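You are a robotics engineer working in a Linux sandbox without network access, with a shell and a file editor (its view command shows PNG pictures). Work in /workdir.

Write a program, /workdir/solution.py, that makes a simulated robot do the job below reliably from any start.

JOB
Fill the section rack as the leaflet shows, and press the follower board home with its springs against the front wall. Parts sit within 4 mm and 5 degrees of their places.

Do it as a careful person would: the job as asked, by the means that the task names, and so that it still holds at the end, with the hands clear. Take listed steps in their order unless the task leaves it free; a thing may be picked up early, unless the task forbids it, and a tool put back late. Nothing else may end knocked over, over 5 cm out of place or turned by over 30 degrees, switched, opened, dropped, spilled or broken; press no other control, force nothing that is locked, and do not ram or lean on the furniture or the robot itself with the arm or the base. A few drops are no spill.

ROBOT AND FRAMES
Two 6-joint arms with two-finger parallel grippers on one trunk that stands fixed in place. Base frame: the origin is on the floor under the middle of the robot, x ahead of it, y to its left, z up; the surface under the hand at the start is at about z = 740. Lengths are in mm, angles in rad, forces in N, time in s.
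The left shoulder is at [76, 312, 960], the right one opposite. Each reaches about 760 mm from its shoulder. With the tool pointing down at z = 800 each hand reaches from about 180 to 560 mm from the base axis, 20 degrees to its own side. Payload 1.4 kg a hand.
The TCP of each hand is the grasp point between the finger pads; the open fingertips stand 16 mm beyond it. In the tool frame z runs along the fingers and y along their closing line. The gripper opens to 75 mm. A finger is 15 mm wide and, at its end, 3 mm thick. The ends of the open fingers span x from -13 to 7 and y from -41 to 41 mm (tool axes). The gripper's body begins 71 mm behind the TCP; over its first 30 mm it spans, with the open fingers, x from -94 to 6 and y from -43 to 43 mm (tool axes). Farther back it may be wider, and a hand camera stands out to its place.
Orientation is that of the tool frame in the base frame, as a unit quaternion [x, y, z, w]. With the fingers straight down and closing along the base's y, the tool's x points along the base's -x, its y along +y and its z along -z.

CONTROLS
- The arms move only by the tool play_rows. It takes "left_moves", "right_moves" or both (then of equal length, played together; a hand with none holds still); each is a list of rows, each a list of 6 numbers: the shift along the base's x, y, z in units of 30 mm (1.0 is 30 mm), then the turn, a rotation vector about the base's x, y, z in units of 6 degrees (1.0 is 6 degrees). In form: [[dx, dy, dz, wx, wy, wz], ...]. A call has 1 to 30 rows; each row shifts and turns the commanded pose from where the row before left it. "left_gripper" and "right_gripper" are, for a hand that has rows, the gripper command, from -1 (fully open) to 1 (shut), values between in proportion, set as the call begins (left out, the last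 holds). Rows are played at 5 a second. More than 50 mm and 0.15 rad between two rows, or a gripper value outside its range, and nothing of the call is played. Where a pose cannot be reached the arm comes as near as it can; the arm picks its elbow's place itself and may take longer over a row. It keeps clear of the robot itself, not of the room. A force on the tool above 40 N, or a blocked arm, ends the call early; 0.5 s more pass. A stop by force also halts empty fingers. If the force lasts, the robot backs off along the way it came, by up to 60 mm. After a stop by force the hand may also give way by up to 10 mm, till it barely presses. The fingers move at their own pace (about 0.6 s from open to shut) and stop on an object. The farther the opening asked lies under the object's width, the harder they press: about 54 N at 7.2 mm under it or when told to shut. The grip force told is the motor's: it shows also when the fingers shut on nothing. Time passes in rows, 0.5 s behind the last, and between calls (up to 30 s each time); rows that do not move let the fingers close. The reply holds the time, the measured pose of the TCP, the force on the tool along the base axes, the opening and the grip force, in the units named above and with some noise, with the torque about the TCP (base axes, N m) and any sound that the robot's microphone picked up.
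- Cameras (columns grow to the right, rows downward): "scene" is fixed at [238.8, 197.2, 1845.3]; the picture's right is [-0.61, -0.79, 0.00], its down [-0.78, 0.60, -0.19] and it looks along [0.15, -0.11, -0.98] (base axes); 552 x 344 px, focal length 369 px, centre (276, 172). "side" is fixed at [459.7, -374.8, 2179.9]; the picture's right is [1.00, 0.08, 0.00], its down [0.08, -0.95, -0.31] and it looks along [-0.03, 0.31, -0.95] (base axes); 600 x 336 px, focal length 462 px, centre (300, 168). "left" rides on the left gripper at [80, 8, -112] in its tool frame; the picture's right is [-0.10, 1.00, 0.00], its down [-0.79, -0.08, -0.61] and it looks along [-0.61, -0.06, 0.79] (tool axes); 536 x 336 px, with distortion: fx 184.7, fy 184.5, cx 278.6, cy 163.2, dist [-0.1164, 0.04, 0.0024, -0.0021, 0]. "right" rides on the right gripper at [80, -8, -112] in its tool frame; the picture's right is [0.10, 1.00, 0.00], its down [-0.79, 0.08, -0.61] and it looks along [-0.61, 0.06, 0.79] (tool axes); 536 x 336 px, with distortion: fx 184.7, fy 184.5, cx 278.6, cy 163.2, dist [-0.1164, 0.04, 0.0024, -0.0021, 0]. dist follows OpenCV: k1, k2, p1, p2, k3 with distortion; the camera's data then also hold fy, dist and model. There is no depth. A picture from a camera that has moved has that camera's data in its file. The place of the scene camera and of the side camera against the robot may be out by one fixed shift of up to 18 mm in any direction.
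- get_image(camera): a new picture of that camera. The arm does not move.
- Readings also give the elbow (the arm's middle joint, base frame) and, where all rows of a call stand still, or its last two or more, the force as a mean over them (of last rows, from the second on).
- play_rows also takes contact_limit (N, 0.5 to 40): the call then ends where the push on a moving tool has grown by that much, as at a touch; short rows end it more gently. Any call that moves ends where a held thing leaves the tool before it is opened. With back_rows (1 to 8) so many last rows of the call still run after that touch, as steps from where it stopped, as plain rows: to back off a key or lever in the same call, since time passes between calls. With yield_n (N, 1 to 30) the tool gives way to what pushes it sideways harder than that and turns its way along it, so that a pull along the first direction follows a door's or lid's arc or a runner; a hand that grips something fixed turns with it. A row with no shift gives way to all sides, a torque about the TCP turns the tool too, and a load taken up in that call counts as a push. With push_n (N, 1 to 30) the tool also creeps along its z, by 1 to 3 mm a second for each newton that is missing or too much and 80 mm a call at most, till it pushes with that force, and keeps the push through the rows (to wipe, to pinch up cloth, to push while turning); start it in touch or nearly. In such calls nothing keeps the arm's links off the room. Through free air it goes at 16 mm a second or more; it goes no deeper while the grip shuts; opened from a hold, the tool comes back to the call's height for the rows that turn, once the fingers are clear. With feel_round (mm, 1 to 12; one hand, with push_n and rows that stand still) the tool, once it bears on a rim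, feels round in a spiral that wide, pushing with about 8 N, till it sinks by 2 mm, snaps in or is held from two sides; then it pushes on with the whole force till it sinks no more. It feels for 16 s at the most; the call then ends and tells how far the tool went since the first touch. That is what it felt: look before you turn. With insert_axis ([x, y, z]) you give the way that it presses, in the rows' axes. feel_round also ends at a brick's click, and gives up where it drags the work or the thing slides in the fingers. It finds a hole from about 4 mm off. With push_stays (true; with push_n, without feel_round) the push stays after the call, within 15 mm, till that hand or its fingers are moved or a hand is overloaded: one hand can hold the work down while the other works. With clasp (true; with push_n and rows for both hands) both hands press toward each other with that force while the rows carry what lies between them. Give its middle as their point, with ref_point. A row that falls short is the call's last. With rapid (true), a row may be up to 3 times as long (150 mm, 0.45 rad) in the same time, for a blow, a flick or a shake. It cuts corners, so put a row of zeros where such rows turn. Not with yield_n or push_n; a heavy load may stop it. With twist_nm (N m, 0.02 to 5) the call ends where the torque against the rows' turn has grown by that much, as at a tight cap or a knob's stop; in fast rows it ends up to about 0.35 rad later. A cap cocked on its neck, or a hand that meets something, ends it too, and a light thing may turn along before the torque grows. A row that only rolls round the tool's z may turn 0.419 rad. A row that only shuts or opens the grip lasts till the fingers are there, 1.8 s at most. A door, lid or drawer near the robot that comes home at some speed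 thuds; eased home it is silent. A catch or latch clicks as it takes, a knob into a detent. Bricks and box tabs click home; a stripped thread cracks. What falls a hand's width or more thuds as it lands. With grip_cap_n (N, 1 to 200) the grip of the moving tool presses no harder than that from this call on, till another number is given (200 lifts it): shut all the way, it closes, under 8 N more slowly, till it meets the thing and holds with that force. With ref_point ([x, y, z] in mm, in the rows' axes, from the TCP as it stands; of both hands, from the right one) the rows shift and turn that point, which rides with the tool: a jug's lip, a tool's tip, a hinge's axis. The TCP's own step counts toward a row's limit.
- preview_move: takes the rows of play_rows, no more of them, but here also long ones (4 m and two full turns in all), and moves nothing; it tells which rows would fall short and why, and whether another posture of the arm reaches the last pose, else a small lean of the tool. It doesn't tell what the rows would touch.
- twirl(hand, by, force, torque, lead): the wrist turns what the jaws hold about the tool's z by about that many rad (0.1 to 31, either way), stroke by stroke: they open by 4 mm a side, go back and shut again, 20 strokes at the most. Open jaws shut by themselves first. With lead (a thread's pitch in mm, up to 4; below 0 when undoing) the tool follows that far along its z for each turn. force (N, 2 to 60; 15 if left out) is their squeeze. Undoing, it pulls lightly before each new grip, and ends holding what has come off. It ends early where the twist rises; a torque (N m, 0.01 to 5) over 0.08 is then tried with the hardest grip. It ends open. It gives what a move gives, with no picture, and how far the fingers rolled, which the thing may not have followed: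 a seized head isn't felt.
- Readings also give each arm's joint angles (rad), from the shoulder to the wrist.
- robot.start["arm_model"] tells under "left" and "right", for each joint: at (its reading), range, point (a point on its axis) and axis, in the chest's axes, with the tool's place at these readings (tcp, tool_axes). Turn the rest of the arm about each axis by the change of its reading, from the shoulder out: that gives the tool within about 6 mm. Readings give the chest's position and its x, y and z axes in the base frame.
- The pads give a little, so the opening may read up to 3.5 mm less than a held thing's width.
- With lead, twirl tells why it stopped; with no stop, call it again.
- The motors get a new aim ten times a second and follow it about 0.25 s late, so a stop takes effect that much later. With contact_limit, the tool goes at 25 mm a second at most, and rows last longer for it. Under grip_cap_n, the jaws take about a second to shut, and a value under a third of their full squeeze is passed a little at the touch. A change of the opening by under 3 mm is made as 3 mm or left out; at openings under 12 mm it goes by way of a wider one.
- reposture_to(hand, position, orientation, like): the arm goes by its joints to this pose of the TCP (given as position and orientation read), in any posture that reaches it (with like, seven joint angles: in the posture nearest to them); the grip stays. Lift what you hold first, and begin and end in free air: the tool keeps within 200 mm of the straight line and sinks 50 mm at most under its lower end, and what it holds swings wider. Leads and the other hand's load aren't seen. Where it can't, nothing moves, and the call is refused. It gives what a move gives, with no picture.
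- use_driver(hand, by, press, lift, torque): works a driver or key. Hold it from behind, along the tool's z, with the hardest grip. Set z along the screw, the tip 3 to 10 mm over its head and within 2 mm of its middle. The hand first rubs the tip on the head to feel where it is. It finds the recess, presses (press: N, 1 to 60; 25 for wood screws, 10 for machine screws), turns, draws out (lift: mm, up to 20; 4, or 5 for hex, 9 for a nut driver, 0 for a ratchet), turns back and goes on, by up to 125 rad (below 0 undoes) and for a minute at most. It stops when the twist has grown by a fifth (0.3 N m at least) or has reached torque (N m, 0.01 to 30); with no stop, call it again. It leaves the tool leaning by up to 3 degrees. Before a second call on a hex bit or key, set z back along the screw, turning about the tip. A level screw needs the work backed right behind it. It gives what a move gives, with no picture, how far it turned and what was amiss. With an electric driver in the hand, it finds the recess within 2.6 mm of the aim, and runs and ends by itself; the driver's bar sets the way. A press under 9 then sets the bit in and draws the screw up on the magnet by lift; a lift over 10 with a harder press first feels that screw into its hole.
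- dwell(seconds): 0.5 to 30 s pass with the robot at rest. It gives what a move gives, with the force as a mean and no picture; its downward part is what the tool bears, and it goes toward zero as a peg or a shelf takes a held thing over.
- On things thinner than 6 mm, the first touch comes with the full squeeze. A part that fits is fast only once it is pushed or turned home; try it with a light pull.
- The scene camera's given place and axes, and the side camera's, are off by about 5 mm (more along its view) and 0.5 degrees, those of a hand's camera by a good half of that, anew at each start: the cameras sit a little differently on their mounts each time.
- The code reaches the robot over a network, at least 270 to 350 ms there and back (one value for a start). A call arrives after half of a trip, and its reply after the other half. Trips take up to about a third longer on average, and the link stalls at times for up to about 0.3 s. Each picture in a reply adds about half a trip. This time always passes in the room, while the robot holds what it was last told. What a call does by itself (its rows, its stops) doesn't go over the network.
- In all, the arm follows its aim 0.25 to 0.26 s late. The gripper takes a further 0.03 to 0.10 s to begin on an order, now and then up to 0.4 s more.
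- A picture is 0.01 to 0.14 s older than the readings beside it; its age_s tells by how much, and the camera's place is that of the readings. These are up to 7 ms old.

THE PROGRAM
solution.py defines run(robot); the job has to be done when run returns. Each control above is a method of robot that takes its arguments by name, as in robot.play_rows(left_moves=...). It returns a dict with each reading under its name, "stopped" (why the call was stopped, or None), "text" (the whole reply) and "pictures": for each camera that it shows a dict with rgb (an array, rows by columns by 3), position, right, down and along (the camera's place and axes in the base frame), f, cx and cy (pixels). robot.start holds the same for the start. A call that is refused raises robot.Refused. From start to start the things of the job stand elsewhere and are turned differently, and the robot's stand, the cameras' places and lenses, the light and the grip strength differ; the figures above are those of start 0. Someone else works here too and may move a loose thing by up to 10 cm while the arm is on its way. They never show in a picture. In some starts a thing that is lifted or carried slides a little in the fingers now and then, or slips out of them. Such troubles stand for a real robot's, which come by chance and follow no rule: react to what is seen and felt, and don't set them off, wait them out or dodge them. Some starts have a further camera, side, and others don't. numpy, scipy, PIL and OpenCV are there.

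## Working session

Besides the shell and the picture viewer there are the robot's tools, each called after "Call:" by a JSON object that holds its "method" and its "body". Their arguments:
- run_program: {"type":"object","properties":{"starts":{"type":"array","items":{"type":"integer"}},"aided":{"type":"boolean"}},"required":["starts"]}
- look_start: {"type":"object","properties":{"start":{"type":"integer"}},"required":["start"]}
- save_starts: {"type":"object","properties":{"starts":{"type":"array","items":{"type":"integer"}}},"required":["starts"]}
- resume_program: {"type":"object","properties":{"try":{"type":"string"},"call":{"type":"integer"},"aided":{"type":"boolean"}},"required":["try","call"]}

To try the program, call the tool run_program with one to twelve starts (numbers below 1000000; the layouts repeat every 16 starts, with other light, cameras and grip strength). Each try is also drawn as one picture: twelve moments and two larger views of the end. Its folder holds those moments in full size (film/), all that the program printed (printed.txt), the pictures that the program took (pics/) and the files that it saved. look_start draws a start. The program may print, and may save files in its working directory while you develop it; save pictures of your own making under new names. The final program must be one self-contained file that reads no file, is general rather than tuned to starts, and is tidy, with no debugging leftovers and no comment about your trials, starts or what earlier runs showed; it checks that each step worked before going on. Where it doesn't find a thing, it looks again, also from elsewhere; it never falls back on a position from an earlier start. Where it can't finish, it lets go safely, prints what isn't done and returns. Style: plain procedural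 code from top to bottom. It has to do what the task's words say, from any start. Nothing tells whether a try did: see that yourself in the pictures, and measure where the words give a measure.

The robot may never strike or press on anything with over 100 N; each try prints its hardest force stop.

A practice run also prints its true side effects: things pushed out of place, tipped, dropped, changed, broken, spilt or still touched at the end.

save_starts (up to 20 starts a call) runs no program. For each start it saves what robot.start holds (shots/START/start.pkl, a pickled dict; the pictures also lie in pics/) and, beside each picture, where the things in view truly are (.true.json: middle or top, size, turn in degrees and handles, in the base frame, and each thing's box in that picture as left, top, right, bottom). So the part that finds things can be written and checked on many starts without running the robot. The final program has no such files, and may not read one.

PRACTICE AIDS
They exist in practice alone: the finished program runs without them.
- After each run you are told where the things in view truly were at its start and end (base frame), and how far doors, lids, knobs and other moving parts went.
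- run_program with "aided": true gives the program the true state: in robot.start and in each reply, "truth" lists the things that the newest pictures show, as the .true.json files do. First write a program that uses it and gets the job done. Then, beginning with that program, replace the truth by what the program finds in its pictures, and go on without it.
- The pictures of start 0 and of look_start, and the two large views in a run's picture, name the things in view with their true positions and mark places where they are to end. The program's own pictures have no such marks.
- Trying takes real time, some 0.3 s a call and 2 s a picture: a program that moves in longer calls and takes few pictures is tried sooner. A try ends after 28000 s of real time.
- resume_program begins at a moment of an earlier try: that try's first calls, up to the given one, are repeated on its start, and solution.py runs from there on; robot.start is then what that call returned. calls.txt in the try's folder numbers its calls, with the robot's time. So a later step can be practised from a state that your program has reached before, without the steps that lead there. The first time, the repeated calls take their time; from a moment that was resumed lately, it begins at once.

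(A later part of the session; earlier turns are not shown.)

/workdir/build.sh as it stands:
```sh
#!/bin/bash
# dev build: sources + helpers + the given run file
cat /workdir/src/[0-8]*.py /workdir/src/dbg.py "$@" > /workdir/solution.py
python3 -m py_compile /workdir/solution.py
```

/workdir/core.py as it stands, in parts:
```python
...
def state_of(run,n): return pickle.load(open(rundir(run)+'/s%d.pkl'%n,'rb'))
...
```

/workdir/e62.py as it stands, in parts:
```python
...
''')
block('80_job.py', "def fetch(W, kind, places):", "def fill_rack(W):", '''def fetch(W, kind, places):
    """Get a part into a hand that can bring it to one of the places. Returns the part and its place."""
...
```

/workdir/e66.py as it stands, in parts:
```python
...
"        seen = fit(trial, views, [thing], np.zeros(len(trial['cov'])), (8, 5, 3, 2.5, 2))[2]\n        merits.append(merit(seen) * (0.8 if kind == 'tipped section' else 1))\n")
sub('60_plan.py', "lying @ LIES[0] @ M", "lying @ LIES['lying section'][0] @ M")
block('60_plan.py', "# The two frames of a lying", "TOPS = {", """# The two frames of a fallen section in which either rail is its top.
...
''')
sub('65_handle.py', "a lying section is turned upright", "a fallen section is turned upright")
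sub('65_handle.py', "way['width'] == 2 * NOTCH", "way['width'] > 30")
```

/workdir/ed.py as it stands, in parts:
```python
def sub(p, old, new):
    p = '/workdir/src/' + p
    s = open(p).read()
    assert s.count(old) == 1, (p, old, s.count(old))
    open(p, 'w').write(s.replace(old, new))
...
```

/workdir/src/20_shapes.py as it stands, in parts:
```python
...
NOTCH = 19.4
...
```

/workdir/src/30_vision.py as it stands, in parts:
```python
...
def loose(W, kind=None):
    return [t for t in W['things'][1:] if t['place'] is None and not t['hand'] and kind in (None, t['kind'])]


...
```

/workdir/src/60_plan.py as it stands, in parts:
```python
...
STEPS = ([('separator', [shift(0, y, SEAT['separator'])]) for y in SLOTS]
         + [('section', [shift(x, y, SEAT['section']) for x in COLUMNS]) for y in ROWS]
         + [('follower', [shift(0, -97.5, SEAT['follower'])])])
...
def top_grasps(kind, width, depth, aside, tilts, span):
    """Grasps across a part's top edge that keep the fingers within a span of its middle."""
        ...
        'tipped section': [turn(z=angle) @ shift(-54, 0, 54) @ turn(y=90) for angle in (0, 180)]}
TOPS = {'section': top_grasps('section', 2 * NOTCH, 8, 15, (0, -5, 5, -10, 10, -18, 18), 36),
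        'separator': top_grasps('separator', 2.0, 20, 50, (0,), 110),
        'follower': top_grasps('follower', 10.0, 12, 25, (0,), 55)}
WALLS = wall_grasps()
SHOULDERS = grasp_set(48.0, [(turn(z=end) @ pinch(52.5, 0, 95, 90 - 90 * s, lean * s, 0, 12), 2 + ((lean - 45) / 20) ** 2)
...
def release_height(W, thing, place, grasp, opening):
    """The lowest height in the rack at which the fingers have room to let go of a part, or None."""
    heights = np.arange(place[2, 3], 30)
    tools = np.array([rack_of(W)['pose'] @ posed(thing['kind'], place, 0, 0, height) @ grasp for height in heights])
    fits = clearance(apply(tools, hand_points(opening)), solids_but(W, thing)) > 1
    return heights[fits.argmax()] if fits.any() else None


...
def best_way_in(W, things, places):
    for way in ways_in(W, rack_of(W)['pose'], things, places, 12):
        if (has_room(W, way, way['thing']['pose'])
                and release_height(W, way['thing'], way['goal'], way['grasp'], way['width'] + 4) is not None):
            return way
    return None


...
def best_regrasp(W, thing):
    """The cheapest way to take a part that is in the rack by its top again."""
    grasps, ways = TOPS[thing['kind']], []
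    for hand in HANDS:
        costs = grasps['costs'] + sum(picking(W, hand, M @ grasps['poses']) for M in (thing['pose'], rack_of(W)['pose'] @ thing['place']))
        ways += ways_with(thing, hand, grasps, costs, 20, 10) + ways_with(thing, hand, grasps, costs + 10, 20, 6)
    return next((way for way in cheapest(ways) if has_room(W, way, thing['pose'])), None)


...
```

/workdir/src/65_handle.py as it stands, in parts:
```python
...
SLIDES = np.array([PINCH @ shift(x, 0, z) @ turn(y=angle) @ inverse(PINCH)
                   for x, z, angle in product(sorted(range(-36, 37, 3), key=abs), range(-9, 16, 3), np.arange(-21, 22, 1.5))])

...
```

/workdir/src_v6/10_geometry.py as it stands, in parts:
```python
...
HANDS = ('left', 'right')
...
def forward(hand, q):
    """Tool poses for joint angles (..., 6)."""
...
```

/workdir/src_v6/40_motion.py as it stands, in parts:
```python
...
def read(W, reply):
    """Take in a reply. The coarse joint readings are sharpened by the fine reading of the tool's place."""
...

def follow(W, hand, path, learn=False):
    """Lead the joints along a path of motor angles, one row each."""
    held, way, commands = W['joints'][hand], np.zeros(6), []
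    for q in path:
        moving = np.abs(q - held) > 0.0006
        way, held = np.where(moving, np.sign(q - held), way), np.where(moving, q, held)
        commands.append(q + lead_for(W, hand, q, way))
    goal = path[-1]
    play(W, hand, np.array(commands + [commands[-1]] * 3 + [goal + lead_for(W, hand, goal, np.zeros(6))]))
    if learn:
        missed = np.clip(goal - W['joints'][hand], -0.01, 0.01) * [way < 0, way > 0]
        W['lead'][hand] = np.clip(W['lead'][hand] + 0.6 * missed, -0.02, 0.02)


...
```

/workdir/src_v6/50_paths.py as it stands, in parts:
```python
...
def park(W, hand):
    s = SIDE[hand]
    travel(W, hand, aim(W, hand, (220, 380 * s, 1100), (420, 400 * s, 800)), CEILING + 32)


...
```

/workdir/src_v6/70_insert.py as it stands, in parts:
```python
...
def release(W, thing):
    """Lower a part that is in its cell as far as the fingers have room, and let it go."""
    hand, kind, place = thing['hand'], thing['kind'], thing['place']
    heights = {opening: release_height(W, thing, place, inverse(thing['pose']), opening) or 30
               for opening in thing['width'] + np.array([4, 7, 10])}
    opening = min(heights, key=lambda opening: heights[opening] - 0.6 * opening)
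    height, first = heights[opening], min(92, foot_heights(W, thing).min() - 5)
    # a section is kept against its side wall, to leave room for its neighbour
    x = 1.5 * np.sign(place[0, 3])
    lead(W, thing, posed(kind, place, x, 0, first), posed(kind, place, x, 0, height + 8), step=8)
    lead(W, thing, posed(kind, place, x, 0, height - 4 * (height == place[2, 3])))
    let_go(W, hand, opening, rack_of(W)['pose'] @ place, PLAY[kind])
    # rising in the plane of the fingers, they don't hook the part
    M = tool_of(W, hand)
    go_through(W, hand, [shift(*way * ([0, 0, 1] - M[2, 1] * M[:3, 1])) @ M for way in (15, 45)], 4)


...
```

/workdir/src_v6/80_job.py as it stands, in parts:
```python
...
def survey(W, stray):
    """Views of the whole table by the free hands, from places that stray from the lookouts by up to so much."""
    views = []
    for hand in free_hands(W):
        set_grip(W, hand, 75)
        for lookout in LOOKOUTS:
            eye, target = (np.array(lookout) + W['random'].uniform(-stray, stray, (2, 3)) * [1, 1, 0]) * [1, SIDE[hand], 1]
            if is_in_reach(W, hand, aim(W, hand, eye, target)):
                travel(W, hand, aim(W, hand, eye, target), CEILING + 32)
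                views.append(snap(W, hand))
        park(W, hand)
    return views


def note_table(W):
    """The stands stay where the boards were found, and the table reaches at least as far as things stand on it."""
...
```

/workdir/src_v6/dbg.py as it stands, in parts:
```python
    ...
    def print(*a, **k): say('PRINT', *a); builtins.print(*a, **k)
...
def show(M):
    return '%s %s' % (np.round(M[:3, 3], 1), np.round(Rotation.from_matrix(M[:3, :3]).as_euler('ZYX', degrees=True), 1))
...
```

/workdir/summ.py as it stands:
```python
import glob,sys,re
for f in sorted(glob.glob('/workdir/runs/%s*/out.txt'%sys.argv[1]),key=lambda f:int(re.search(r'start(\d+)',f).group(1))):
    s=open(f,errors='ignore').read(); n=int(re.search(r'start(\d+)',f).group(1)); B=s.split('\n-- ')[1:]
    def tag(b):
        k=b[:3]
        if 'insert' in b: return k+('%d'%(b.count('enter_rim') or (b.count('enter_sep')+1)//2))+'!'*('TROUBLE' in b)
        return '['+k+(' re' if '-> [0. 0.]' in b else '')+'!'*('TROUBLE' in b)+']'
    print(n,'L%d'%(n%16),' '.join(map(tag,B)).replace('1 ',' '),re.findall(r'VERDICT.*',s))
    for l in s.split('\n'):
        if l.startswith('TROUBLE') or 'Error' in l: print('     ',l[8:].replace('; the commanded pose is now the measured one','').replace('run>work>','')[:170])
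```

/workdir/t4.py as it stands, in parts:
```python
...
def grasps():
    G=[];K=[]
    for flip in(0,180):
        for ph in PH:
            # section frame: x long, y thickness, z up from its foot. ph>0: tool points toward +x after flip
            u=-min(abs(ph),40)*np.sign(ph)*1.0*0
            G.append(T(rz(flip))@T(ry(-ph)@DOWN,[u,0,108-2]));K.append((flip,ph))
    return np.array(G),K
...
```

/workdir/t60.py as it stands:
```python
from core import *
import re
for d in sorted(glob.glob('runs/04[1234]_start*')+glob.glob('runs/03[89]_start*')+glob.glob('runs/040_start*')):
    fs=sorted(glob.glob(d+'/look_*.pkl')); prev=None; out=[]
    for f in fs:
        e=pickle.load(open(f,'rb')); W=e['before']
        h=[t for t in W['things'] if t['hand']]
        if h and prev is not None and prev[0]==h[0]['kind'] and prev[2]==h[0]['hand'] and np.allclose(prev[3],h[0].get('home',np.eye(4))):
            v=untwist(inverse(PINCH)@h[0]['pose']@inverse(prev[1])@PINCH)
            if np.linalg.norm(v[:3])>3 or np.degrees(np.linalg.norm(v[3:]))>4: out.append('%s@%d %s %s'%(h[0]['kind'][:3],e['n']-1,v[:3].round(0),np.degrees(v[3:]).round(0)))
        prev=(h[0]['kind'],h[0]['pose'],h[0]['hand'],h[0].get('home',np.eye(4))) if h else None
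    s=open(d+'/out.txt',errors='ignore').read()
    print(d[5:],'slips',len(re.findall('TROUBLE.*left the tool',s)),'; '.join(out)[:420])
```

```bash
cd /workdir && cat ed.py && cp -r src src_v7 && python3 - <<'EOF'
from ed import *
sub('60_plan.py', """TOPS = {'section': top_grasps('section', 2 * NOTCH, 8, 15, (0, -5, 5, -10, 10, -18, 18), 36),
        'separator': top_grasps('separator', 2.0, 20, 50, (0,), 110),
        'follower': top_grasps('follower', 10.0, 12, 25, (0,), 55)}
""", """TOPS = {'section': top_grasps('section', 2 * NOTCH, 17, 15, (0, -5, 5, -10, 10, -18, 18), 36),
        'separator': top_grasps('separator', 2.0, 20, 50, (0,), 110),
        'follower': top_grasps('follower', 10.0, 12, 25, (0,), 55)}
# In the rack there is room for the fingertips only.
NIPS = dict(TOPS, section=top_grasps('section', 2 * NOTCH, 8, 15, (0, -5, 5, -10, 10), 36))
""")
sub('60_plan.py', "grasps, ways = TOPS[thing['kind']], []\n    for hand in HANDS:\n        costs = grasps['costs'] + sum(", "grasps, ways = NIPS[thing['kind']], []\n    for hand in HANDS:\n        costs = grasps['costs'] + sum(")
sub('60_plan.py', "heights = np.arange(place[2, 3], 30)", "heights = np.arange(place[2, 3], 36)")
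sub('70_insert.py', "opening) or 30", "opening) or 36")
sub('65_handle.py', "range(-9, 16, 3), np.arange(-21, 22, 1.5))", "range(-9, 19, 3), np.arange(-27, 28, 1.5))")
sub('40_motion.py', """def follow(W, hand, path, learn=False):""", """def anchor(W, hand):
    \"\"\"Rows count from the last commanded pose, which a stop leaves unsure. This sets it anew.\"\"\"
    M = forward(hand, W['joints'][hand])
    read(W, W['robot'].reposture_to(hand=hand, position=M[:3, 3].tolist(), like=list(W['reading'][hand + '_joint angles']),
                                    orientation=Rotation.from_matrix(M[:3, :3]).as_quat().tolist()))
    W['command'][hand] = M


def follow(W, hand, path, learn=False):""")
sub('80_job.py', """        park(W, hand)


def put_back(""", """        park(W, hand)
        anchor(W, hand)


def put_back(""")
EOF
cat t31.py; cat > t61.py <<'EOF'
from core import *
W=state_of('043_start131',6); W['reading']={}
for k in range(3,7):
    kind,places=STEPS[k]
    for place in places:
        way=best_way_in(W,loose(W,kind),[place])
        print(k,way['hand'],round(way['cost'],1),show(way['grasp']),[release_height(W,way['thing'],way['goal'],way['grasp'],38.8+o) for o in (4,7,10)])
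print(len(TOPS['section']['poses']),len(NIPS['section']['poses']))
EOF
export OMP_NUM_THREADS=1 OPENBLAS_NUM_THREADS=1; python3 t61.py
```

```text
def sub(p, old, new):
    p = '/workdir/src/' + p
    s = open(p).read()
    assert s.count(old) == 1, (p, old, s.count(old))
    open(p, 'w').write(s.replace(old, new))
def block(p, start, end, new):
    p = '/workdir/src/' + p
    s = open(p).read()
    a = s.index(start); b = s.index(end, a) if end else len(s)
    open(p, 'w').write(s[:a] + new + s[b:])
import core
from core import *
from plan_draw import draw
def world(n):
    W=pickle.load(open('v/W%d.pkl'%(48+n),'rb')); W['unchecked']=[]
    forget(W,W['things'])
    for k,M in truth_of(n): add_thing(W,k,M,standing(k,1,1))
    note_table(W)
    return W
S=[];EX=[]
def fmove(W,way):
    t=way['thing']; S.append('[%s %s%d %s %.1f (%.0f,%.0f)>(%.0f,%.0f,%.0f)]'%({3.0:'wall',11.5:'drag'}.get(way['width'],'move'),t['kind'][:3],W['things'].index(t),way['hand'][0],way['cost'],*t['pose'][:2,3],*way['goal'][:2,3],yaw_of(inverse(t['pose'])@way['goal'])))
    moved_to(W,t,way['goal'],np.zeros(6)); EX.append((t['kind'],way['goal']))
def fpick(W,way):
    t=way['thing']; t.update(hand=way['hand'],pose=inverse(way['grasp']))
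    if way['goal'][2,3]>500: S.append('offer %s %.1f'%(way['hand'],way['cost'])); return
    q=joints_for(way['hand'],W['cal'][way['hand']],rack_of(W)['pose']@posed(t['kind'],way['goal'],0,0,110)@way['grasp'])
    h=release_height(W,t,way['goal'],way['grasp'],way['width']+4)
    S.append('%s%d:%.1f/%.0f/h%.0f'%(way['hand'][0],W['things'].index(t),way['cost'],np.degrees(q[2]),h-way['goal'][2,3]))
def finsert(W,t,place):
    t['place']=place; t['hand']=None; t['pose']=rack_of(W)['pose']@place
core.move,core.drag,core.lift,core.insert=fmove,fmove,fpick,finsert
core.hand_over=fpick
core.make_room=core.grab=core.seat_parts=lambda *a:0
if __name__=='__main__':
  for n in map(int,sys.argv[1:]):
    S.clear();EX.clear(); W=world(n); t0=t1=time.time()
    try: bring_rack_near(W); t1=time.time(); fill_rack(W)
    except Trouble as e: S.append('TROUBLE %s'%e)
    print(n,'%.0fs+%.0fs'%(t1-t0,time.time()-t1),' '.join(S),flush=True)
    cv2.imwrite('v/plan%02d.png'%n,draw(truth_of(n),str(n),extra=EX))
3 left 1.1 [  0.9   0.2 104. ] [178.2  19.9 174.7] [np.float64(29.0), np.float64(29.0), np.float64(29.0)]
3 right 0.5 [ -0.5   0.2 103.9] [-179.1  -10.   174.9] [np.float64(26.0), np.float64(27.0), np.float64(28.0)]
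4 left 0.4 [  0.3   0.  105.5] [180.  15. 180.] [np.float64(18.0), np.float64(19.0), np.float64(19.0)]
4 right 0.0 [ -0.1   0.  105.5] [180.  -5. 180.] [np.float64(17.0), np.float64(17.0), np.float64(18.0)]
5 left 0.2 [  0.2   0.  105.5] [180.  10. 180.] [np.float64(18.0), np.float64(18.0), np.float64(18.0)]
5 right 0.0 [ -0.1   0.  105.5] [ -0.   5. 180.] [np.float64(18.0), np.float64(18.0), np.float64(18.0)]
6 left 0.0 [  0.1   0.  105.5] [180.   5. 180.] [np.float64(18.0), np.float64(18.0), np.float64(18.0)]
6 right 0.0 [  0.    0.  105.5] [ -0.   0. 180.] [np.float64(18.0), np.float64(18.0), np.float64(18.0)]
822 706
```

```bash
cd /workdir && ./build.sh
```

```text
(no output)
```

Call:
{"method": "run_program", "body": {"starts": [131,120,112,113,132,142,116,118], "aided": true}}

```text
start 131: the program ran to its end; ended at 1416 s after 622 calls; force stops 0; side effects: none; picture: runs/049_start131/film.png
truly, at the start (base frame, mm): section rack middle [448.0, -11.0, 798.0], turned -81.0 degrees; separator middle [425.0, 389.0, 792.0], turned 0.0 degrees; separator middle [425.0, 356.0, 792.0], turned 0.0 degrees; separator middle [425.0, 321.0, 792.0], turned 0.0 degrees; comb section middle [570.0, 219.0, 794.0], turned -69.0 degrees; comb section middle [578.0, -240.0, 794.0], turned -91.0 degrees; comb section middle [429.0, 204.0, 794.0], turned -81.0 degrees; comb section middle [455.0, -238.0, 794.0], turned -77.0 degrees; comb section middle [352.0, 227.0, 794.0], turned -92.0 degrees; comb section middle [353.0, -228.0, 794.0], turned -86.0 degrees; comb section middle [237.0, 223.0, 794.0], turned -80.0 degrees; comb section middle [254.0, -197.0, 794.0], turned 176.0 degrees; sprung follower board middle [425.0, -354.0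, 802.0], turned -180.0 degrees
truly, at the end (base frame, mm): section rack middle [376.0, 3.0, 798.0], turned -82.0 degrees; separator middle [439.0, 12.0, 800.0], turned -82.0 degrees; separator middle [336.0, -3.0, 800.0], turned -82.0 degrees; separator middle [388.0, 4.0, 800.0], turned -82.0 degrees; comb section middle [302.0, 47.0, 800.0], turned -82.0 degrees; comb section middle [318.0, -60.0, 800.0], turned 98.0 degrees; comb section middle [406.0, 62.0, 800.0], turned -82.0 degrees; comb section middle [472.0, -38.0, 800.0], turned -82.0 degrees; comb section middle [456.0, 70.0, 800.0], turned 98.0 degrees; comb section middle [421.0, -45.0, 800.0], turned 98.0 degrees; comb section middle [354.0, 55.0, 800.0], turned -81.0 degrees; comb section middle [370.0, -52.0, 800.0], turned -81.0 degrees; sprung follower board middle [276.0, -12.0, 801.0], turned -82.0 degrees

start 120: the program ran to its end; ended at 2491 s after 1109 calls; force stops 0; side effects: none; picture: runs/049_start120/film.png
truly, at the start (base frame, mm): section rack middle [406.0, -10.0, 798.0], turned 169.0 degrees; separator middle [425.0, 389.0, 792.0], turned 0.0 degrees; separator middle [425.0, 356.0, 792.0], turned 0.0 degrees; separator middle [425.0, 321.0, 792.0], turned 0.0 degrees; comb section middle [510.0, 227.0, 794.0], turned -92.0 degrees; comb section middle [545.0, -252.0, 794.0], turned -93.0 degrees; comb section middle [434.0, 206.0, 794.0], turned -91.0 degrees; comb section middle [470.0, -265.0, 794.0], turned -98.0 degrees; comb section middle [360.0, 224.0, 794.0], turned -83.0 degrees; comb section middle [347.0, -263.0, 794.0], turned -85.0 degrees; comb section middle [249.0, 242.0, 794.0], turned 25.0 degrees; comb section middle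 [223.0, -244.0, 794.0], turned -92.0 degrees; sprung follower board middle [425.0, -354.0, 802.0], turned -180.0 degrees
truly, at the end (base frame, mm): section rack middle [373.0, -31.0, 798.0], turned 172.0 degrees; separator middle [379.0, 8.0, 800.0], turned -8.0 degrees; separator middle [364.0, -94.0, 800.0], turned -8.0 degrees; separator middle [372.0, -43.0, 800.0], turned -8.0 degrees; comb section middle [328.0, 41.0, 800.0], turned -8.0 degrees; comb section middle [314.0, -60.0, 800.0], turned -9.0 degrees; comb section middle [321.0, -10.0, 800.0], turned -8.0 degrees; comb section middle [415.0, -126.0, 800.0], turned -8.0 degrees; comb section middle [428.0, -24.0, 800.0], turned -8.0 degrees; comb section middle [306.0, -111.0, 800.0], turned -8.0 degrees; comb section middle [436.0, 25.0, 800.0], turned 172.0 degrees; comb section middle [421.0, -76.0, 800.0], turned 172.0 degrees; sprung follower board middle [387.0, 70.0, 801.0], turned 172.0 degrees
Taking a fresh look, since the right arm stopped short: stopped in row 9 (right hand): the held thing left the tool; the commanded pose is now the measured one.
Taking a fresh look, since the fingers have missed the section.
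Taking a fresh look, since the section does not go in.
Taking a fresh look, since the section does not go in.

start 112: the program ran to its end; ended at 1963 s after 836 calls; force stops 0; side effects: none; picture: runs/049_start112/film.png
truly, at the start (base frame, mm): section rack middle [501.0, 31.0, 798.0], turned 3.0 degrees; separator middle [475.0, 439.0, 792.0], turned 0.0 degrees; separator middle [475.0, 406.0, 792.0], turned 0.0 degrees; separator middle [475.0, 371.0, 792.0], turned 0.0 degrees; comb section middle [625.0, 242.0, 794.0], turned -67.0 degrees; comb section middle [647.0, -176.0, 794.0], turned -82.0 degrees; comb section middle [508.0, 280.0, 794.0], turned -81.0 degrees; comb section middle [498.0, -173.0, 794.0], turned -80.0 degrees; comb section middle [396.0, 282.0, 794.0], turned -97.0 degrees; comb section middle [403.0, -178.0, 794.0], turned -89.0 degrees; comb section middle [299.0, 290.0, 794.0], turned -68.0 degrees; comb section middle [306.0, -75.0, 794.0], turned -100.0 degrees; sprung follower board middle [475.0, -304.0, 802.0], turned -180.0 degrees
truly, at the end (base frame, mm): section rack middle [431.0, 60.0, 798.0], turned -1.0 degrees; separator middle [431.0, 71.0, 800.0], turned -1.0 degrees; separator middle [430.0, 20.0, 800.0], turned -1.0 degrees; separator middle [433.0, 122.0, 800.0], turned -1.0 degrees; comb section middle [484.0, 43.0, 800.0], turned -1.0 degrees; comb section middle [483.0, -7.0, 800.0], turned 179.0 degrees; comb section middle [486.0, 147.0, 800.0], turned 179.0 degrees; comb section middle [375.0, -4.0, 800.0], turned 179.0 degrees; comb section middle [378.0, 149.0, 800.0], turned 179.0 degrees; comb section middle [375.0, 46.0, 800.0], turned 179.0 degrees; comb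 section middle [377.0, 97.0, 800.0], turned 179.0 degrees; comb section middle [486.0, 96.0, 800.0], turned -2.0 degrees; sprung follower board middle [428.0, -43.0, 801.0], turned -1.0 degrees
Taking a fresh look, since the rack is not where it should be.

start 113: the program ran to its end; ended at 1371 s after 580 calls; force stops 0; side effects: none; picture: runs/049_start113/film.png
truly, at the start (base frame, mm): section rack middle [486.0, 77.0, 798.0], turned -90.0 degrees; separator middle [475.0, 489.0, 792.0], turned 0.0 degrees; separator middle [475.0, 456.0, 792.0], turned 0.0 degrees; separator middle [475.0, 421.0, 792.0], turned 0.0 degrees; comb section middle [561.0, 332.0, 794.0], turned -93.0 degrees; comb section middle [580.0, -123.0, 794.0], turned -92.0 degrees; comb section middle [476.0, 334.0, 794.0], turned -82.0 degrees; comb section middle [487.0, -129.0, 794.0], turned -88.0 degrees; comb section middle [398.0, 310.0, 794.0], turned -86.0 degrees; comb section middle [402.0, -158.0, 794.0], turned -102.0 degrees; comb section middle [329.0, 268.0, 794.0], turned -91.0 degrees; comb section middle [298.0, -12.0, 794.0], turned -75.0 degrees; sprung follower board middle [475.0, -254.0, 802.0], turned -180.0 degrees; divider middle [355.0, -798.0, 800.0], turned 0.0 degrees
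truly, at the end (base frame, mm): section rack middle [373.0, 58.0, 798.0], turned -90.0 degrees; separator middle [384.0, 58.0, 800.0], turned -90.0 degrees; separator middle [333.0, 58.0, 800.0], turned -90.0 degrees; separator middle [436.0, 57.0, 800.0], turned -90.0 degrees; comb section middle [307.0, 113.0, 800.0], turned -90.0 degrees; comb section middle [307.0, 4.0, 800.0], turned -90.0 degrees; comb section middle [359.0, 112.0, 800.0], turned 90.0 degrees; comb section middle [410.0, 4.0, 800.0], turned -91.0 degrees; comb section middle [461.0, 112.0, 800.0], turned 90.0 degrees; comb section middle [460.0, 3.0, 800.0], turned -90.0 degrees; comb section middle [410.0, 112.0, 800.0], turned 90.0 degrees; comb section middle [358.0, 4.0, 800.0], turned 89.0 degrees; sprung follower board middle [271.0, 58.0, 801.0], turned -90.0 degrees

start 132: the program ran to its end; ended at 1736 s after 757 calls; force stops 0; side effects: none; picture: runs/049_start132/film.png
truly, at the start (base frame, mm): section rack middle [440.0, 129.0, 798.0], turned -89.0 degrees; separator middle [425.0, 539.0, 792.0], turned 0.0 degrees; separator middle [425.0, 506.0, 792.0], turned 0.0 degrees; separator middle [425.0, 471.0, 792.0], turned 0.0 degrees; comb section middle [542.0, 344.0, 794.0], turned 153.0 degrees; comb section middle [539.0, -92.0, 794.0], turned -103.0 degrees; comb section middle [429.0, 326.0, 794.0], turned -104.0 degrees; comb section middle [448.0, -79.0, 794.0], turned -90.0 degrees; comb section middle [346.0, 341.0, 794.0], turned -82.0 degrees; comb section middle [349.0, -112.0, 794.0], turned 108.0 degrees; comb section middle [240.0, 387.0, 794.0], turned -97.0 degrees; comb section middle [240.0, -99.0, 794.0], turned -120.0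 degrees; sprung follower board middle [425.0, -204.0, 802.0], turned -180.0 degrees
truly, at the end (base frame, mm): section rack middle [407.0, 129.0, 798.0], turned -89.0 degrees; separator middle [469.0, 129.0, 800.0], turned -89.0 degrees; separator middle [366.0, 128.0, 800.0], turned -89.0 degrees; separator middle [418.0, 129.0, 800.0], turned -89.0 degrees; comb section middle [392.0, 184.0, 800.0], turned 91.0 degrees; comb section middle [342.0, 75.0, 800.0], turned -90.0 degrees; comb section middle [494.0, 185.0, 800.0], turned 91.0 degrees; comb section middle [444.0, 76.0, 800.0], turned -89.0 degrees; comb section middle [496.0, 77.0, 800.0], turned 91.0 degrees; comb section middle [392.0, 76.0, 800.0], turned 91.0 degrees; comb section middle [443.0, 185.0, 800.0], turned 91.0 degrees; comb section middle [340.0, 183.0, 800.0], turned -89.0 degrees; sprung follower board middle [305.0, 128.0, 801.0], turned -89.0 degrees; divider middle [305.0, -748.0, 800.0], turned 0.0 degrees; mini frame middle [480.0, -743.0, 799.0], turned 0.0 degrees
Taking a fresh look, since the section does not go in.

start 142: the program ran to its end; ended at 1321 s after 560 calls; force stops 0; side effects: none; picture: runs/049_start142/film.png
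truly, at the start (base frame, mm): section rack middle [400.0, -49.0, 798.0], turned -92.0 degrees; separator middle [425.0, 339.0, 792.0], turned 0.0 degrees; separator middle [425.0, 306.0, 792.0], turned 0.0 degrees; separator middle [425.0, 271.0, 792.0], turned 0.0 degrees; comb section middle [505.0, 185.0, 794.0], turned -96.0 degrees; comb section middle [517.0, -300.0, 794.0], turned -90.0 degrees; comb section middle [429.0, 167.0, 794.0], turned -94.0 degrees; comb section middle [439.0, -274.0, 794.0], turned -79.0 degrees; comb section middle [350.0, 168.0, 794.0], turned -82.0 degrees; comb section middle [355.0, -303.0, 794.0], turned -86.0 degrees; comb section middle [233.0, 193.0, 794.0], turned -93.0 degrees; comb section middle [241.0, -267.0, 794.0], turned -98.0 degrees; sprung follower board middle [425.0, -404.0, 802.0], turned -180.0 degrees
truly, at the end (base frame, mm): section rack middle [368.0, -33.0, 798.0], turned -92.0 degrees; separator middle [431.0, -36.0, 800.0], turned -92.0 degrees; separator middle [379.0, -34.0, 800.0], turned -92.0 degrees; separator middle [328.0, -32.0, 800.0], turned -92.0 degrees; comb section middle [355.0, 22.0, 800.0], turned 88.0 degrees; comb section middle [352.0, -87.0, 800.0], turned 88.0 degrees; comb section middle [408.0, 19.0, 800.0], turned 88.0 degrees; comb section middle [454.0, -91.0, 800.0], turned 87.0 degrees; comb section middle [458.0, 18.0, 800.0], turned -92.0 degrees; comb section middle [403.0, -90.0, 800.0], turned 88.0 degrees; comb section middle [305.0, 24.0, 800.0], turned 88.0 degrees; comb section middle [301.0, -84.0, 800.0], turned -92.0 degrees; sprung follower board middle [266.0, -29.0, 801.0], turned -92.0 degrees

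start 116: the program ran to its end; ended at 1326 s after 576 calls; force stops 0; side effects: none; picture: runs/049_start116/film.png
truly, at the start (base frame, mm): section rack middle [440.0, 129.0, 798.0], turned -89.0 degrees; separator middle [425.0, 539.0, 792.0], turned 0.0 degrees; separator middle [425.0, 506.0, 792.0], turned 0.0 degrees; separator middle [425.0, 471.0, 792.0], turned 0.0 degrees; comb section middle [542.0, 345.0, 794.0], turned 153.0 degrees; comb section middle [539.0, -91.0, 794.0], turned -103.0 degrees; comb section middle [429.0, 326.0, 794.0], turned -104.0 degrees; comb section middle [448.0, -78.0, 794.0], turned -90.0 degrees; comb section middle [345.0, 341.0, 794.0], turned -82.0 degrees; comb section middle [349.0, -112.0, 794.0], turned 108.0 degrees; comb section middle [240.0, 387.0, 794.0], turned -97.0 degrees; comb section middle [240.0, -99.0, 794.0], turned -120.0 degrees; sprung follower board middle [425.0, -204.0, 802.0], turned -180.0 degrees
truly, at the end (base frame, mm): section rack middle [407.0, 127.0, 798.0], turned -90.0 degrees; separator middle [469.0, 128.0, 800.0], turned -90.0 degrees; separator middle [418.0, 127.0, 800.0], turned -90.0 degrees; separator middle [367.0, 128.0, 800.0], turned -90.0 degrees; comb section middle [392.0, 182.0, 800.0], turned 90.0 degrees; comb section middle [341.0, 73.0, 800.0], turned -91.0 degrees; comb section middle [495.0, 183.0, 800.0], turned 90.0 degrees; comb section middle [444.0, 74.0, 800.0], turned -90.0 degrees; comb section middle [496.0, 73.0, 800.0], turned 90.0 degrees; comb section middle [392.0, 73.0, 800.0], turned 91.0 degrees; comb section middle [443.0, 182.0, 800.0], turned 90.0 degrees; comb section middle [341.0, 182.0, 800.0],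 turned -90.0 degrees; sprung follower board middle [305.0, 127.0, 801.0], turned -90.0 degrees; divider middle [305.0, -748.0, 800.0], turned 0.0 degrees; mini frame middle [480.0, -743.0, 799.0], turned 0.0 degrees

start 118: the program ran to its end; ended at 1314 s after 569 calls; force stops 0; side effects: none; picture: runs/049_start118/film.png
truly, at the start (base frame, mm): section rack middle [401.0, 150.0, 798.0], turned -86.0 degrees; separator middle [425.0, 539.0, 792.0], turned 0.0 degrees; separator middle [425.0, 506.0, 792.0], turned 0.0 degrees; separator middle [425.0, 471.0, 792.0], turned 0.0 degrees; comb section middle [543.0, 362.0, 794.0], turned -117.0 degrees; comb section middle [551.0, -55.0, 794.0], turned 156.0 degrees; comb section middle [426.0, 354.0, 794.0], turned -92.0 degrees; comb section middle [433.0, -85.0, 794.0], turned -86.0 degrees; comb section middle [343.0, 356.0, 794.0], turned -84.0 degrees; comb section middle [340.0, -98.0, 794.0], turned -83.0 degrees; comb section middle [250.0, 402.0, 794.0], turned -91.0 degrees; comb section middle [246.0, -93.0, 794.0], turned -95.0 degrees; sprung follower board middle [425.0, -204.0, 802.0], turned -180.0 degrees; divider middle [305.0, -748.0, 800.0], turned 0.0 degrees; mini frame middle [480.0, -743.0, 799.0], turned 0.0 degrees
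truly, at the end (base frame, mm): section rack middle [401.0, 150.0, 798.0], turned -86.0 degrees; separator middle [412.0, 150.0, 800.0], turned 94.0 degrees; separator middle [361.0, 147.0, 800.0], turned -86.0 degrees; separator middle [463.0, 153.0, 800.0], turned -86.0 degrees; comb section middle [389.0, 96.0, 800.0], turned 94.0 degrees; comb section middle [332.0, 200.0, 800.0], turned -87.0 degrees; comb section middle [485.0, 211.0, 800.0], turned 94.0 degrees; comb section middle [337.0, 91.0, 800.0], turned -86.0 degrees; comb section middle [491.0, 102.0, 800.0], turned 94.0 degrees; comb section middle [440.0, 98.0, 800.0], turned -86.0 degrees; comb section middle [434.0, 207.0, 800.0], turned 94.0 degrees; comb section middle [383.0, 204.0, 800.0], turned -86.0 degrees; sprung follower board middle [299.0, 144.0, 801.0], turned -86.0 degrees; divider middle [305.0, -748.0, 800.0], turned 0.0 degrees; mini frame middle [480.0, -743.0, 799.0], turned 0.0 degrees
```

```bash
cd /workdir && python3 summ.py 049 | cut -c1-220; sed -i "s#^for d in .*#for d in sorted(glob.glob('runs/%s_start*'%sys.argv[1])):#" t60.py; python3 t60.py 049
```

```text
112 L0 [sec] [rac!] sep sep sep sec sec2 sec [sec re] sec sec [sec re] sec2 sec [sec] [sec] sec4 [fol] fol2 ['VERDICT [1.9 0.  1. ] [1, 0, 0, 0, 1, 1, 0, 1, 2, 1, 1, 2]']
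      the rack is not where it should be in bring_rack_near>drag>grab>look
113 L1 [sec] [rac] sep sep sep3 sec sec sec sec sec sec sec sec fol1 ['VERDICT [1.3 0.  1. ] [1, 0, 0, 0, 1, 0, 0, 1, 0, 1, 0, 1]']
116 L4 [rac] sep sep sep2 sec [sec re] sec sec sec sec sec sec sec fol1 ['VERDICT [1.7 0.  1. ] [1, 0, 1, 2, 1, 1, 1, 1, 0, 1, 0, 1]']
118 L6 sep sep sep sec sec sec sec sec sec sec [sec] sec fol1 ['VERDICT [2.2 0.  1. ] [1, 1, 0, 1, 2, 0, 1, 1, 2, 1, 2, 2]']
120 L8 [rac] sep6 sep sep sec0! sec [sec re] sec sec [sec re!] [sec re] sec sec sec sec [sec] sec6 sec6 [sec re] sec fol2 ['VERDICT [1.6 0.  1. ] [1, 1, 1, 1, 1, 1, 0, 1, 1, 2, 1, 1]']
      the right arm stopped short: stopped in row 9 (right hand): the held thing left the tool in fill_rack>insert>travel>follow>play
      the fingers have missed the section in fill_rack>seat_parts>grab
131 L3 [rac] sep2 sep sep sec sec sec sec sec [sec re] sec sec [sec re] sec fol1 ['VERDICT [1.6 0.  1. ] [1, 1, 0, 1, 1, 1, 1, 0, 1, 1, 0, 2]']
132 L4 [rac] sep sep sep sec sec6 [sec re] sec sec3 sec sec sec sec sec fol1 ['VERDICT [2. 0. 1.] [1, 0, 1, 0, 1, 1, 1, 1, 2, 1, 1, 1]']
142 L14 [rac] sep sep sep sec sec sec sec sec sec sec sec fol1 ['VERDICT [1.7 0.  1. ] [1, 1, 1, 0, 1, 2, 1, 0, 1, 1, 1, 1]']
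049_start112 slips 0 sec@87 [-3.  0.  4.] [ 1. -1.  0.]; sec@88 [-0. -0.  2.] [-0.  8.  0.]; fol@113 [ 2.  1. -4.] [0. 2. 0.]
049_start113 slips 0 fol@90 [-0. -0.  4.] [-0.  1. -0.]
049_start116 slips 0 sep@5 [-5.  0.  0.] [ 0. -1. -0.]; sep@19 [ 5.  0. -2.] [-0.  1.  0.]; sec@45 [ 8. -1.  4.] [ 4. -8.  0.]
049_start118 slips 0 sep@10 [-6.  0. -2.] [-0. -1. -0.]; sec@58 [ 4. -0.  8.] [ 1. -2. -0.]; fol@85 [ 2. -0.  3.] [ 0.  1. -0.]
049_start120 slips 1 fol@142 [ 4. -1. -6.] [-1.  3. -0.]; fol@143 [-4.  1.  4.] [ 1. -3.  1.]
049_start131 slips 0 sep@7 [ 2. -0.  3.] [-0.  3.  0.]; sec@42 [-2.  0. 11.] [-0. -3. -1.]
049_start132 slips 0 sep@5 [-8.  0.  3.] [-0. -1. -0.]; sec@68 [-2.  0. -3.] [-1. -5.  0.]; sec@69 [ 3. -0.  2.] [ 1.  3. -1.]
049_start142 slips 0 sep@5 [-2.  0.  3.] [-0.  2.  0.]; sep@19 [-3.  0. -1.] [0. 2. 0.]; sec@61 [-1. -0.  3.] [ 1.  0. -0.]
```

```bash
cd /workdir && cat retr.py; python3 retr.py '049_start132' sec 3 40 l | cut -c1-170
```

```text
import glob,sys,re
kind=sys.argv[2]; least=int(sys.argv[3])
for f in sorted(glob.glob('/workdir/runs/%s*/out.txt'%sys.argv[1])):
    s=open(f,errors='ignore').read(); B=s.split('\n-- ')[1:]
    for b in B:
        n=b.count('enter_rim') or (b.count('enter_sep')+1)//2
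        if b.startswith(kind) and 'insert' in b and n>=least:
            print('=====',f.split('/')[-2])
            for l in b.split('\n')[:int(sys.argv[4])]:
                if 'lined' in l and len(sys.argv)<6 or 'grip' in l or 'STATE' in l or ' grab ' in l or ' lift ' in l: continue
                print(re.sub(r' R \d+ .*','',l).replace('  ',' ')[:150])
===== 049_start132
section 3 at [350. 342.] left cost 1.9 G [ 1.5  0.7 102.5] [ -3.6 -19.7 -169.4] -> [54. 88.] 0 t 564.6
  33 insert  79/53 c [ 63.1 98. 190.6] z 135.5..137.8 rot [0.5 1. 0.6] T [ 64.7 96.9 192. ] tilt 0 foot 138
  34 line_up  82/67 c [ 55.3 86.4 178.6] z 122.3..127.0 rot [ 0.3 2.4 -0.2] T [ 56.5 85. 180. ] tilt 3 foot 123
   lined   c [ 55.8 86.5 177.7] z 120.1..127.4 rot [0.7 3.6 0.2] q3 64
  35 enter_rim 79/73 c [ 55.  86.1 166.8] z 112.5..113.0 rot [ 0.1 -0.2 0. ] T [ 55.5 85. 168. ] tilt 0 foot 113
  36 line_up  80/70 c [ 53.4 85.4 178.8] z 120.8..129.1 rot [ 1.9 3.6 -0.2] T [ 54.5 85.1 179. ] tilt 4 foot 121
   lined   c [ 54.4 86.1 179. ] z 121.1..129.2 rot [1.9 3.4 0.1] q3 69
  37 enter_rim 78/73 c [ 54.7 86.6 166.9] z 112.4..113.4 rot [0.5 0.3 0.2] T [ 55.5 86. 168. ] tilt 1 foot 113
   lined   c [ 54.6 85.3 178.8] z 121.0..128.8 rot [ 2.  3.2 -0.2] q3 70
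  38 enter_rim 78/74 c [ 54.6 85.1 167.3] z 113.0..113.6 rot [0.6 0. 0.3] T [ 55.5 85. 168. ] tilt 0 foot 113
   lined   c [ 56.1 86.9 178.1] z 120.2..128.1 rot [ 0.5 4. -0. ] q3 65
  39 enter_rim 78/74 c [ 54.5 85.9 167.3] z 113.0..113.7 rot [ 0.6 -0.1 0.2] T [ 55.5 85. 168. ] tilt 0 foot 113
   lined   c [ 53.9 85.8 179. ] z 121.9..128.4 rot [ 1.6 2.8 -0.1] q3 69
  40 enter_rim 78/72 c [ 54.2 85.5 166.9] z 112.3..113.5 rot [ 0.4 -0.5 0.1] T [ 55.5 84. 168. ] tilt 0 foot 114
   lined   c [ 55.3 87.1 179. ] z 121.3..128.9 rot [2.2 3.1 0.2] q3 70
  41 enter_rim 79/75 c [ 54.9 86.5 166.9] z 112.6..113.2 rot [ 0.4 -0.1 0.5] T [ 55.5 86. 168. ] tilt 0 foot 113
PRINT Taking a fresh look, since the section does not go in.
stock 9 views rac(409,129,-90) sec(450,-79,89) sec(-34,18,1) sec(350,-111,107) sec(241,-98,60) sec(541,-92,77) sec(547,345,153) sec(244,389,83) fol(42
  l dq [ 0.1 0.4 -0.7 -3.1 -0.6 0.4] sag [ 0.6 -0.1 0.6] base [-12.  4.6 -0.1  0.  -0.  -0. ] mount [ 0.5 -0.8 -3.4] [ 0.2 -0. -0.2]
  r dq [-0.1 0.7 0.4 2.1 -0.2 0.5] sag [0.3 0. 0.3] base [10.7 -1.1 1.9 0. -0. -0. ] mount [-2.4 2.1 2.6] [ 0. -0.1 0.1]
  42 set_down 86 c [-208.9 -60.3 187.3] z 129.2..138.2 rot [ 7.1 -1.2 8.3] T [-209.1 -58.4 188. ] tilt 7 foot 130
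  43 set_down 88 c [-210.3 -59.  59.5] z 4.1..6.8 rot [ 0.1 -1.4 8.3] T [-210.  -57.3  61. ] tilt 1 foot 6
   let go c [-212.  -61.7  53.3] z -1.2..-0.2 rot [-1.  0.  7.7] open 55
  44 set_down 84 c [-214.1 -62.2  53.8] z -0.3..-0.2 rot [ 0. -0.  8.3] T [-214.1 -60.3  54. ] tilt 0 foot 0
  45 seat_part 85/82 c [-49.2 87.9 59.3] z 4.7..6.0 rot [ 0.5 -0.5 -0.8] T [-49.5 88.9 60. ] tilt 0 foot 6
===== 049_start132
section 8 at [244. 389.] left cost 0.3 G [ 0.  0.2 103.8] [ -0.  0. -175.] -> [-54. 37.] 0 t 1021.2
  58 insert  80/70 c [-59.1 39.6 195.7] z 137.1..146.7 rot [ 1.2 -4.6 0.1] T [-58.3 39. 197. ] tilt 4 foot 139
  59 line_up  79/65 c [-55.8 35.8 179.5] z 122.1..129.2 rot [ 0.7 -3.5 -0.1] T [-55.4 35. 180. ] tilt 3 foot 123
   lined   c [-55.  35.9 179.3] z 121.6..129.2 rot [ 0.6 -3.8 0.2] q3 80
  60 enter_rim 81/68 c [-54.1 34.2 161.4] z 107.0..107.8 rot [ 0.1 -0.4 -0. ] T [-53.4 33.9 163. ] tilt 0 foot 109
  61 enter_sec 80/70 c [-54.8 38. 156.4] z 100.8..104.0 rot [ 1.5 -1.  0.3] T [-54.3 38. 157. ] tilt 2 foot 101
   lined   c [-55.3 36.3 178.1] z 120.5..128.0 rot [ 0.4 -3.8 0.1] q3 80
  62 enter_rim 82/69 c [-55.6 35. 160.2] z 105.9..106.5 rot [-0.2 -0.3 -0.2] T [-54.4 34. 161. ] tilt 0 foot 107
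  63 enter_sec 81/72 c [-54.4 38.2 155.8] z 99.8..103.8 rot [ 1.6 -1.4 0.3] T [-53.3 37.9 156. ] tilt 2 foot 101
   lined   c [-54.1 35.5 178.5] z 120.6..128.8 rot [ 0.5 -4.2 0.1] q3 80
  64 enter_rim 82/71 c [-55.6 34.1 160.6] z 106.5..106.7 rot [-0.2 -0. -0.2] T [-54.4 33. 162. ] tilt 0 foot 107
  65 enter_sec 81/69 c [-55.1 38. 139.7] z 85.2..86.1 rot [ 0.8 -0.2 -0.3] T [-53.4 36.9 141. ] tilt 0 foot 87
   let go c [-55.3 38.3 76.1] z 21.7..22.5 rot [ 0.4 -0.2 -0.1] open 49
  66 seat_part 77/85 c [-55.1 38.2 58.3] z 4.0..4.7 rot [ 0.1 -0.3 -0.2] T [-54.3 38.  60. ] tilt 0 foot 6
```

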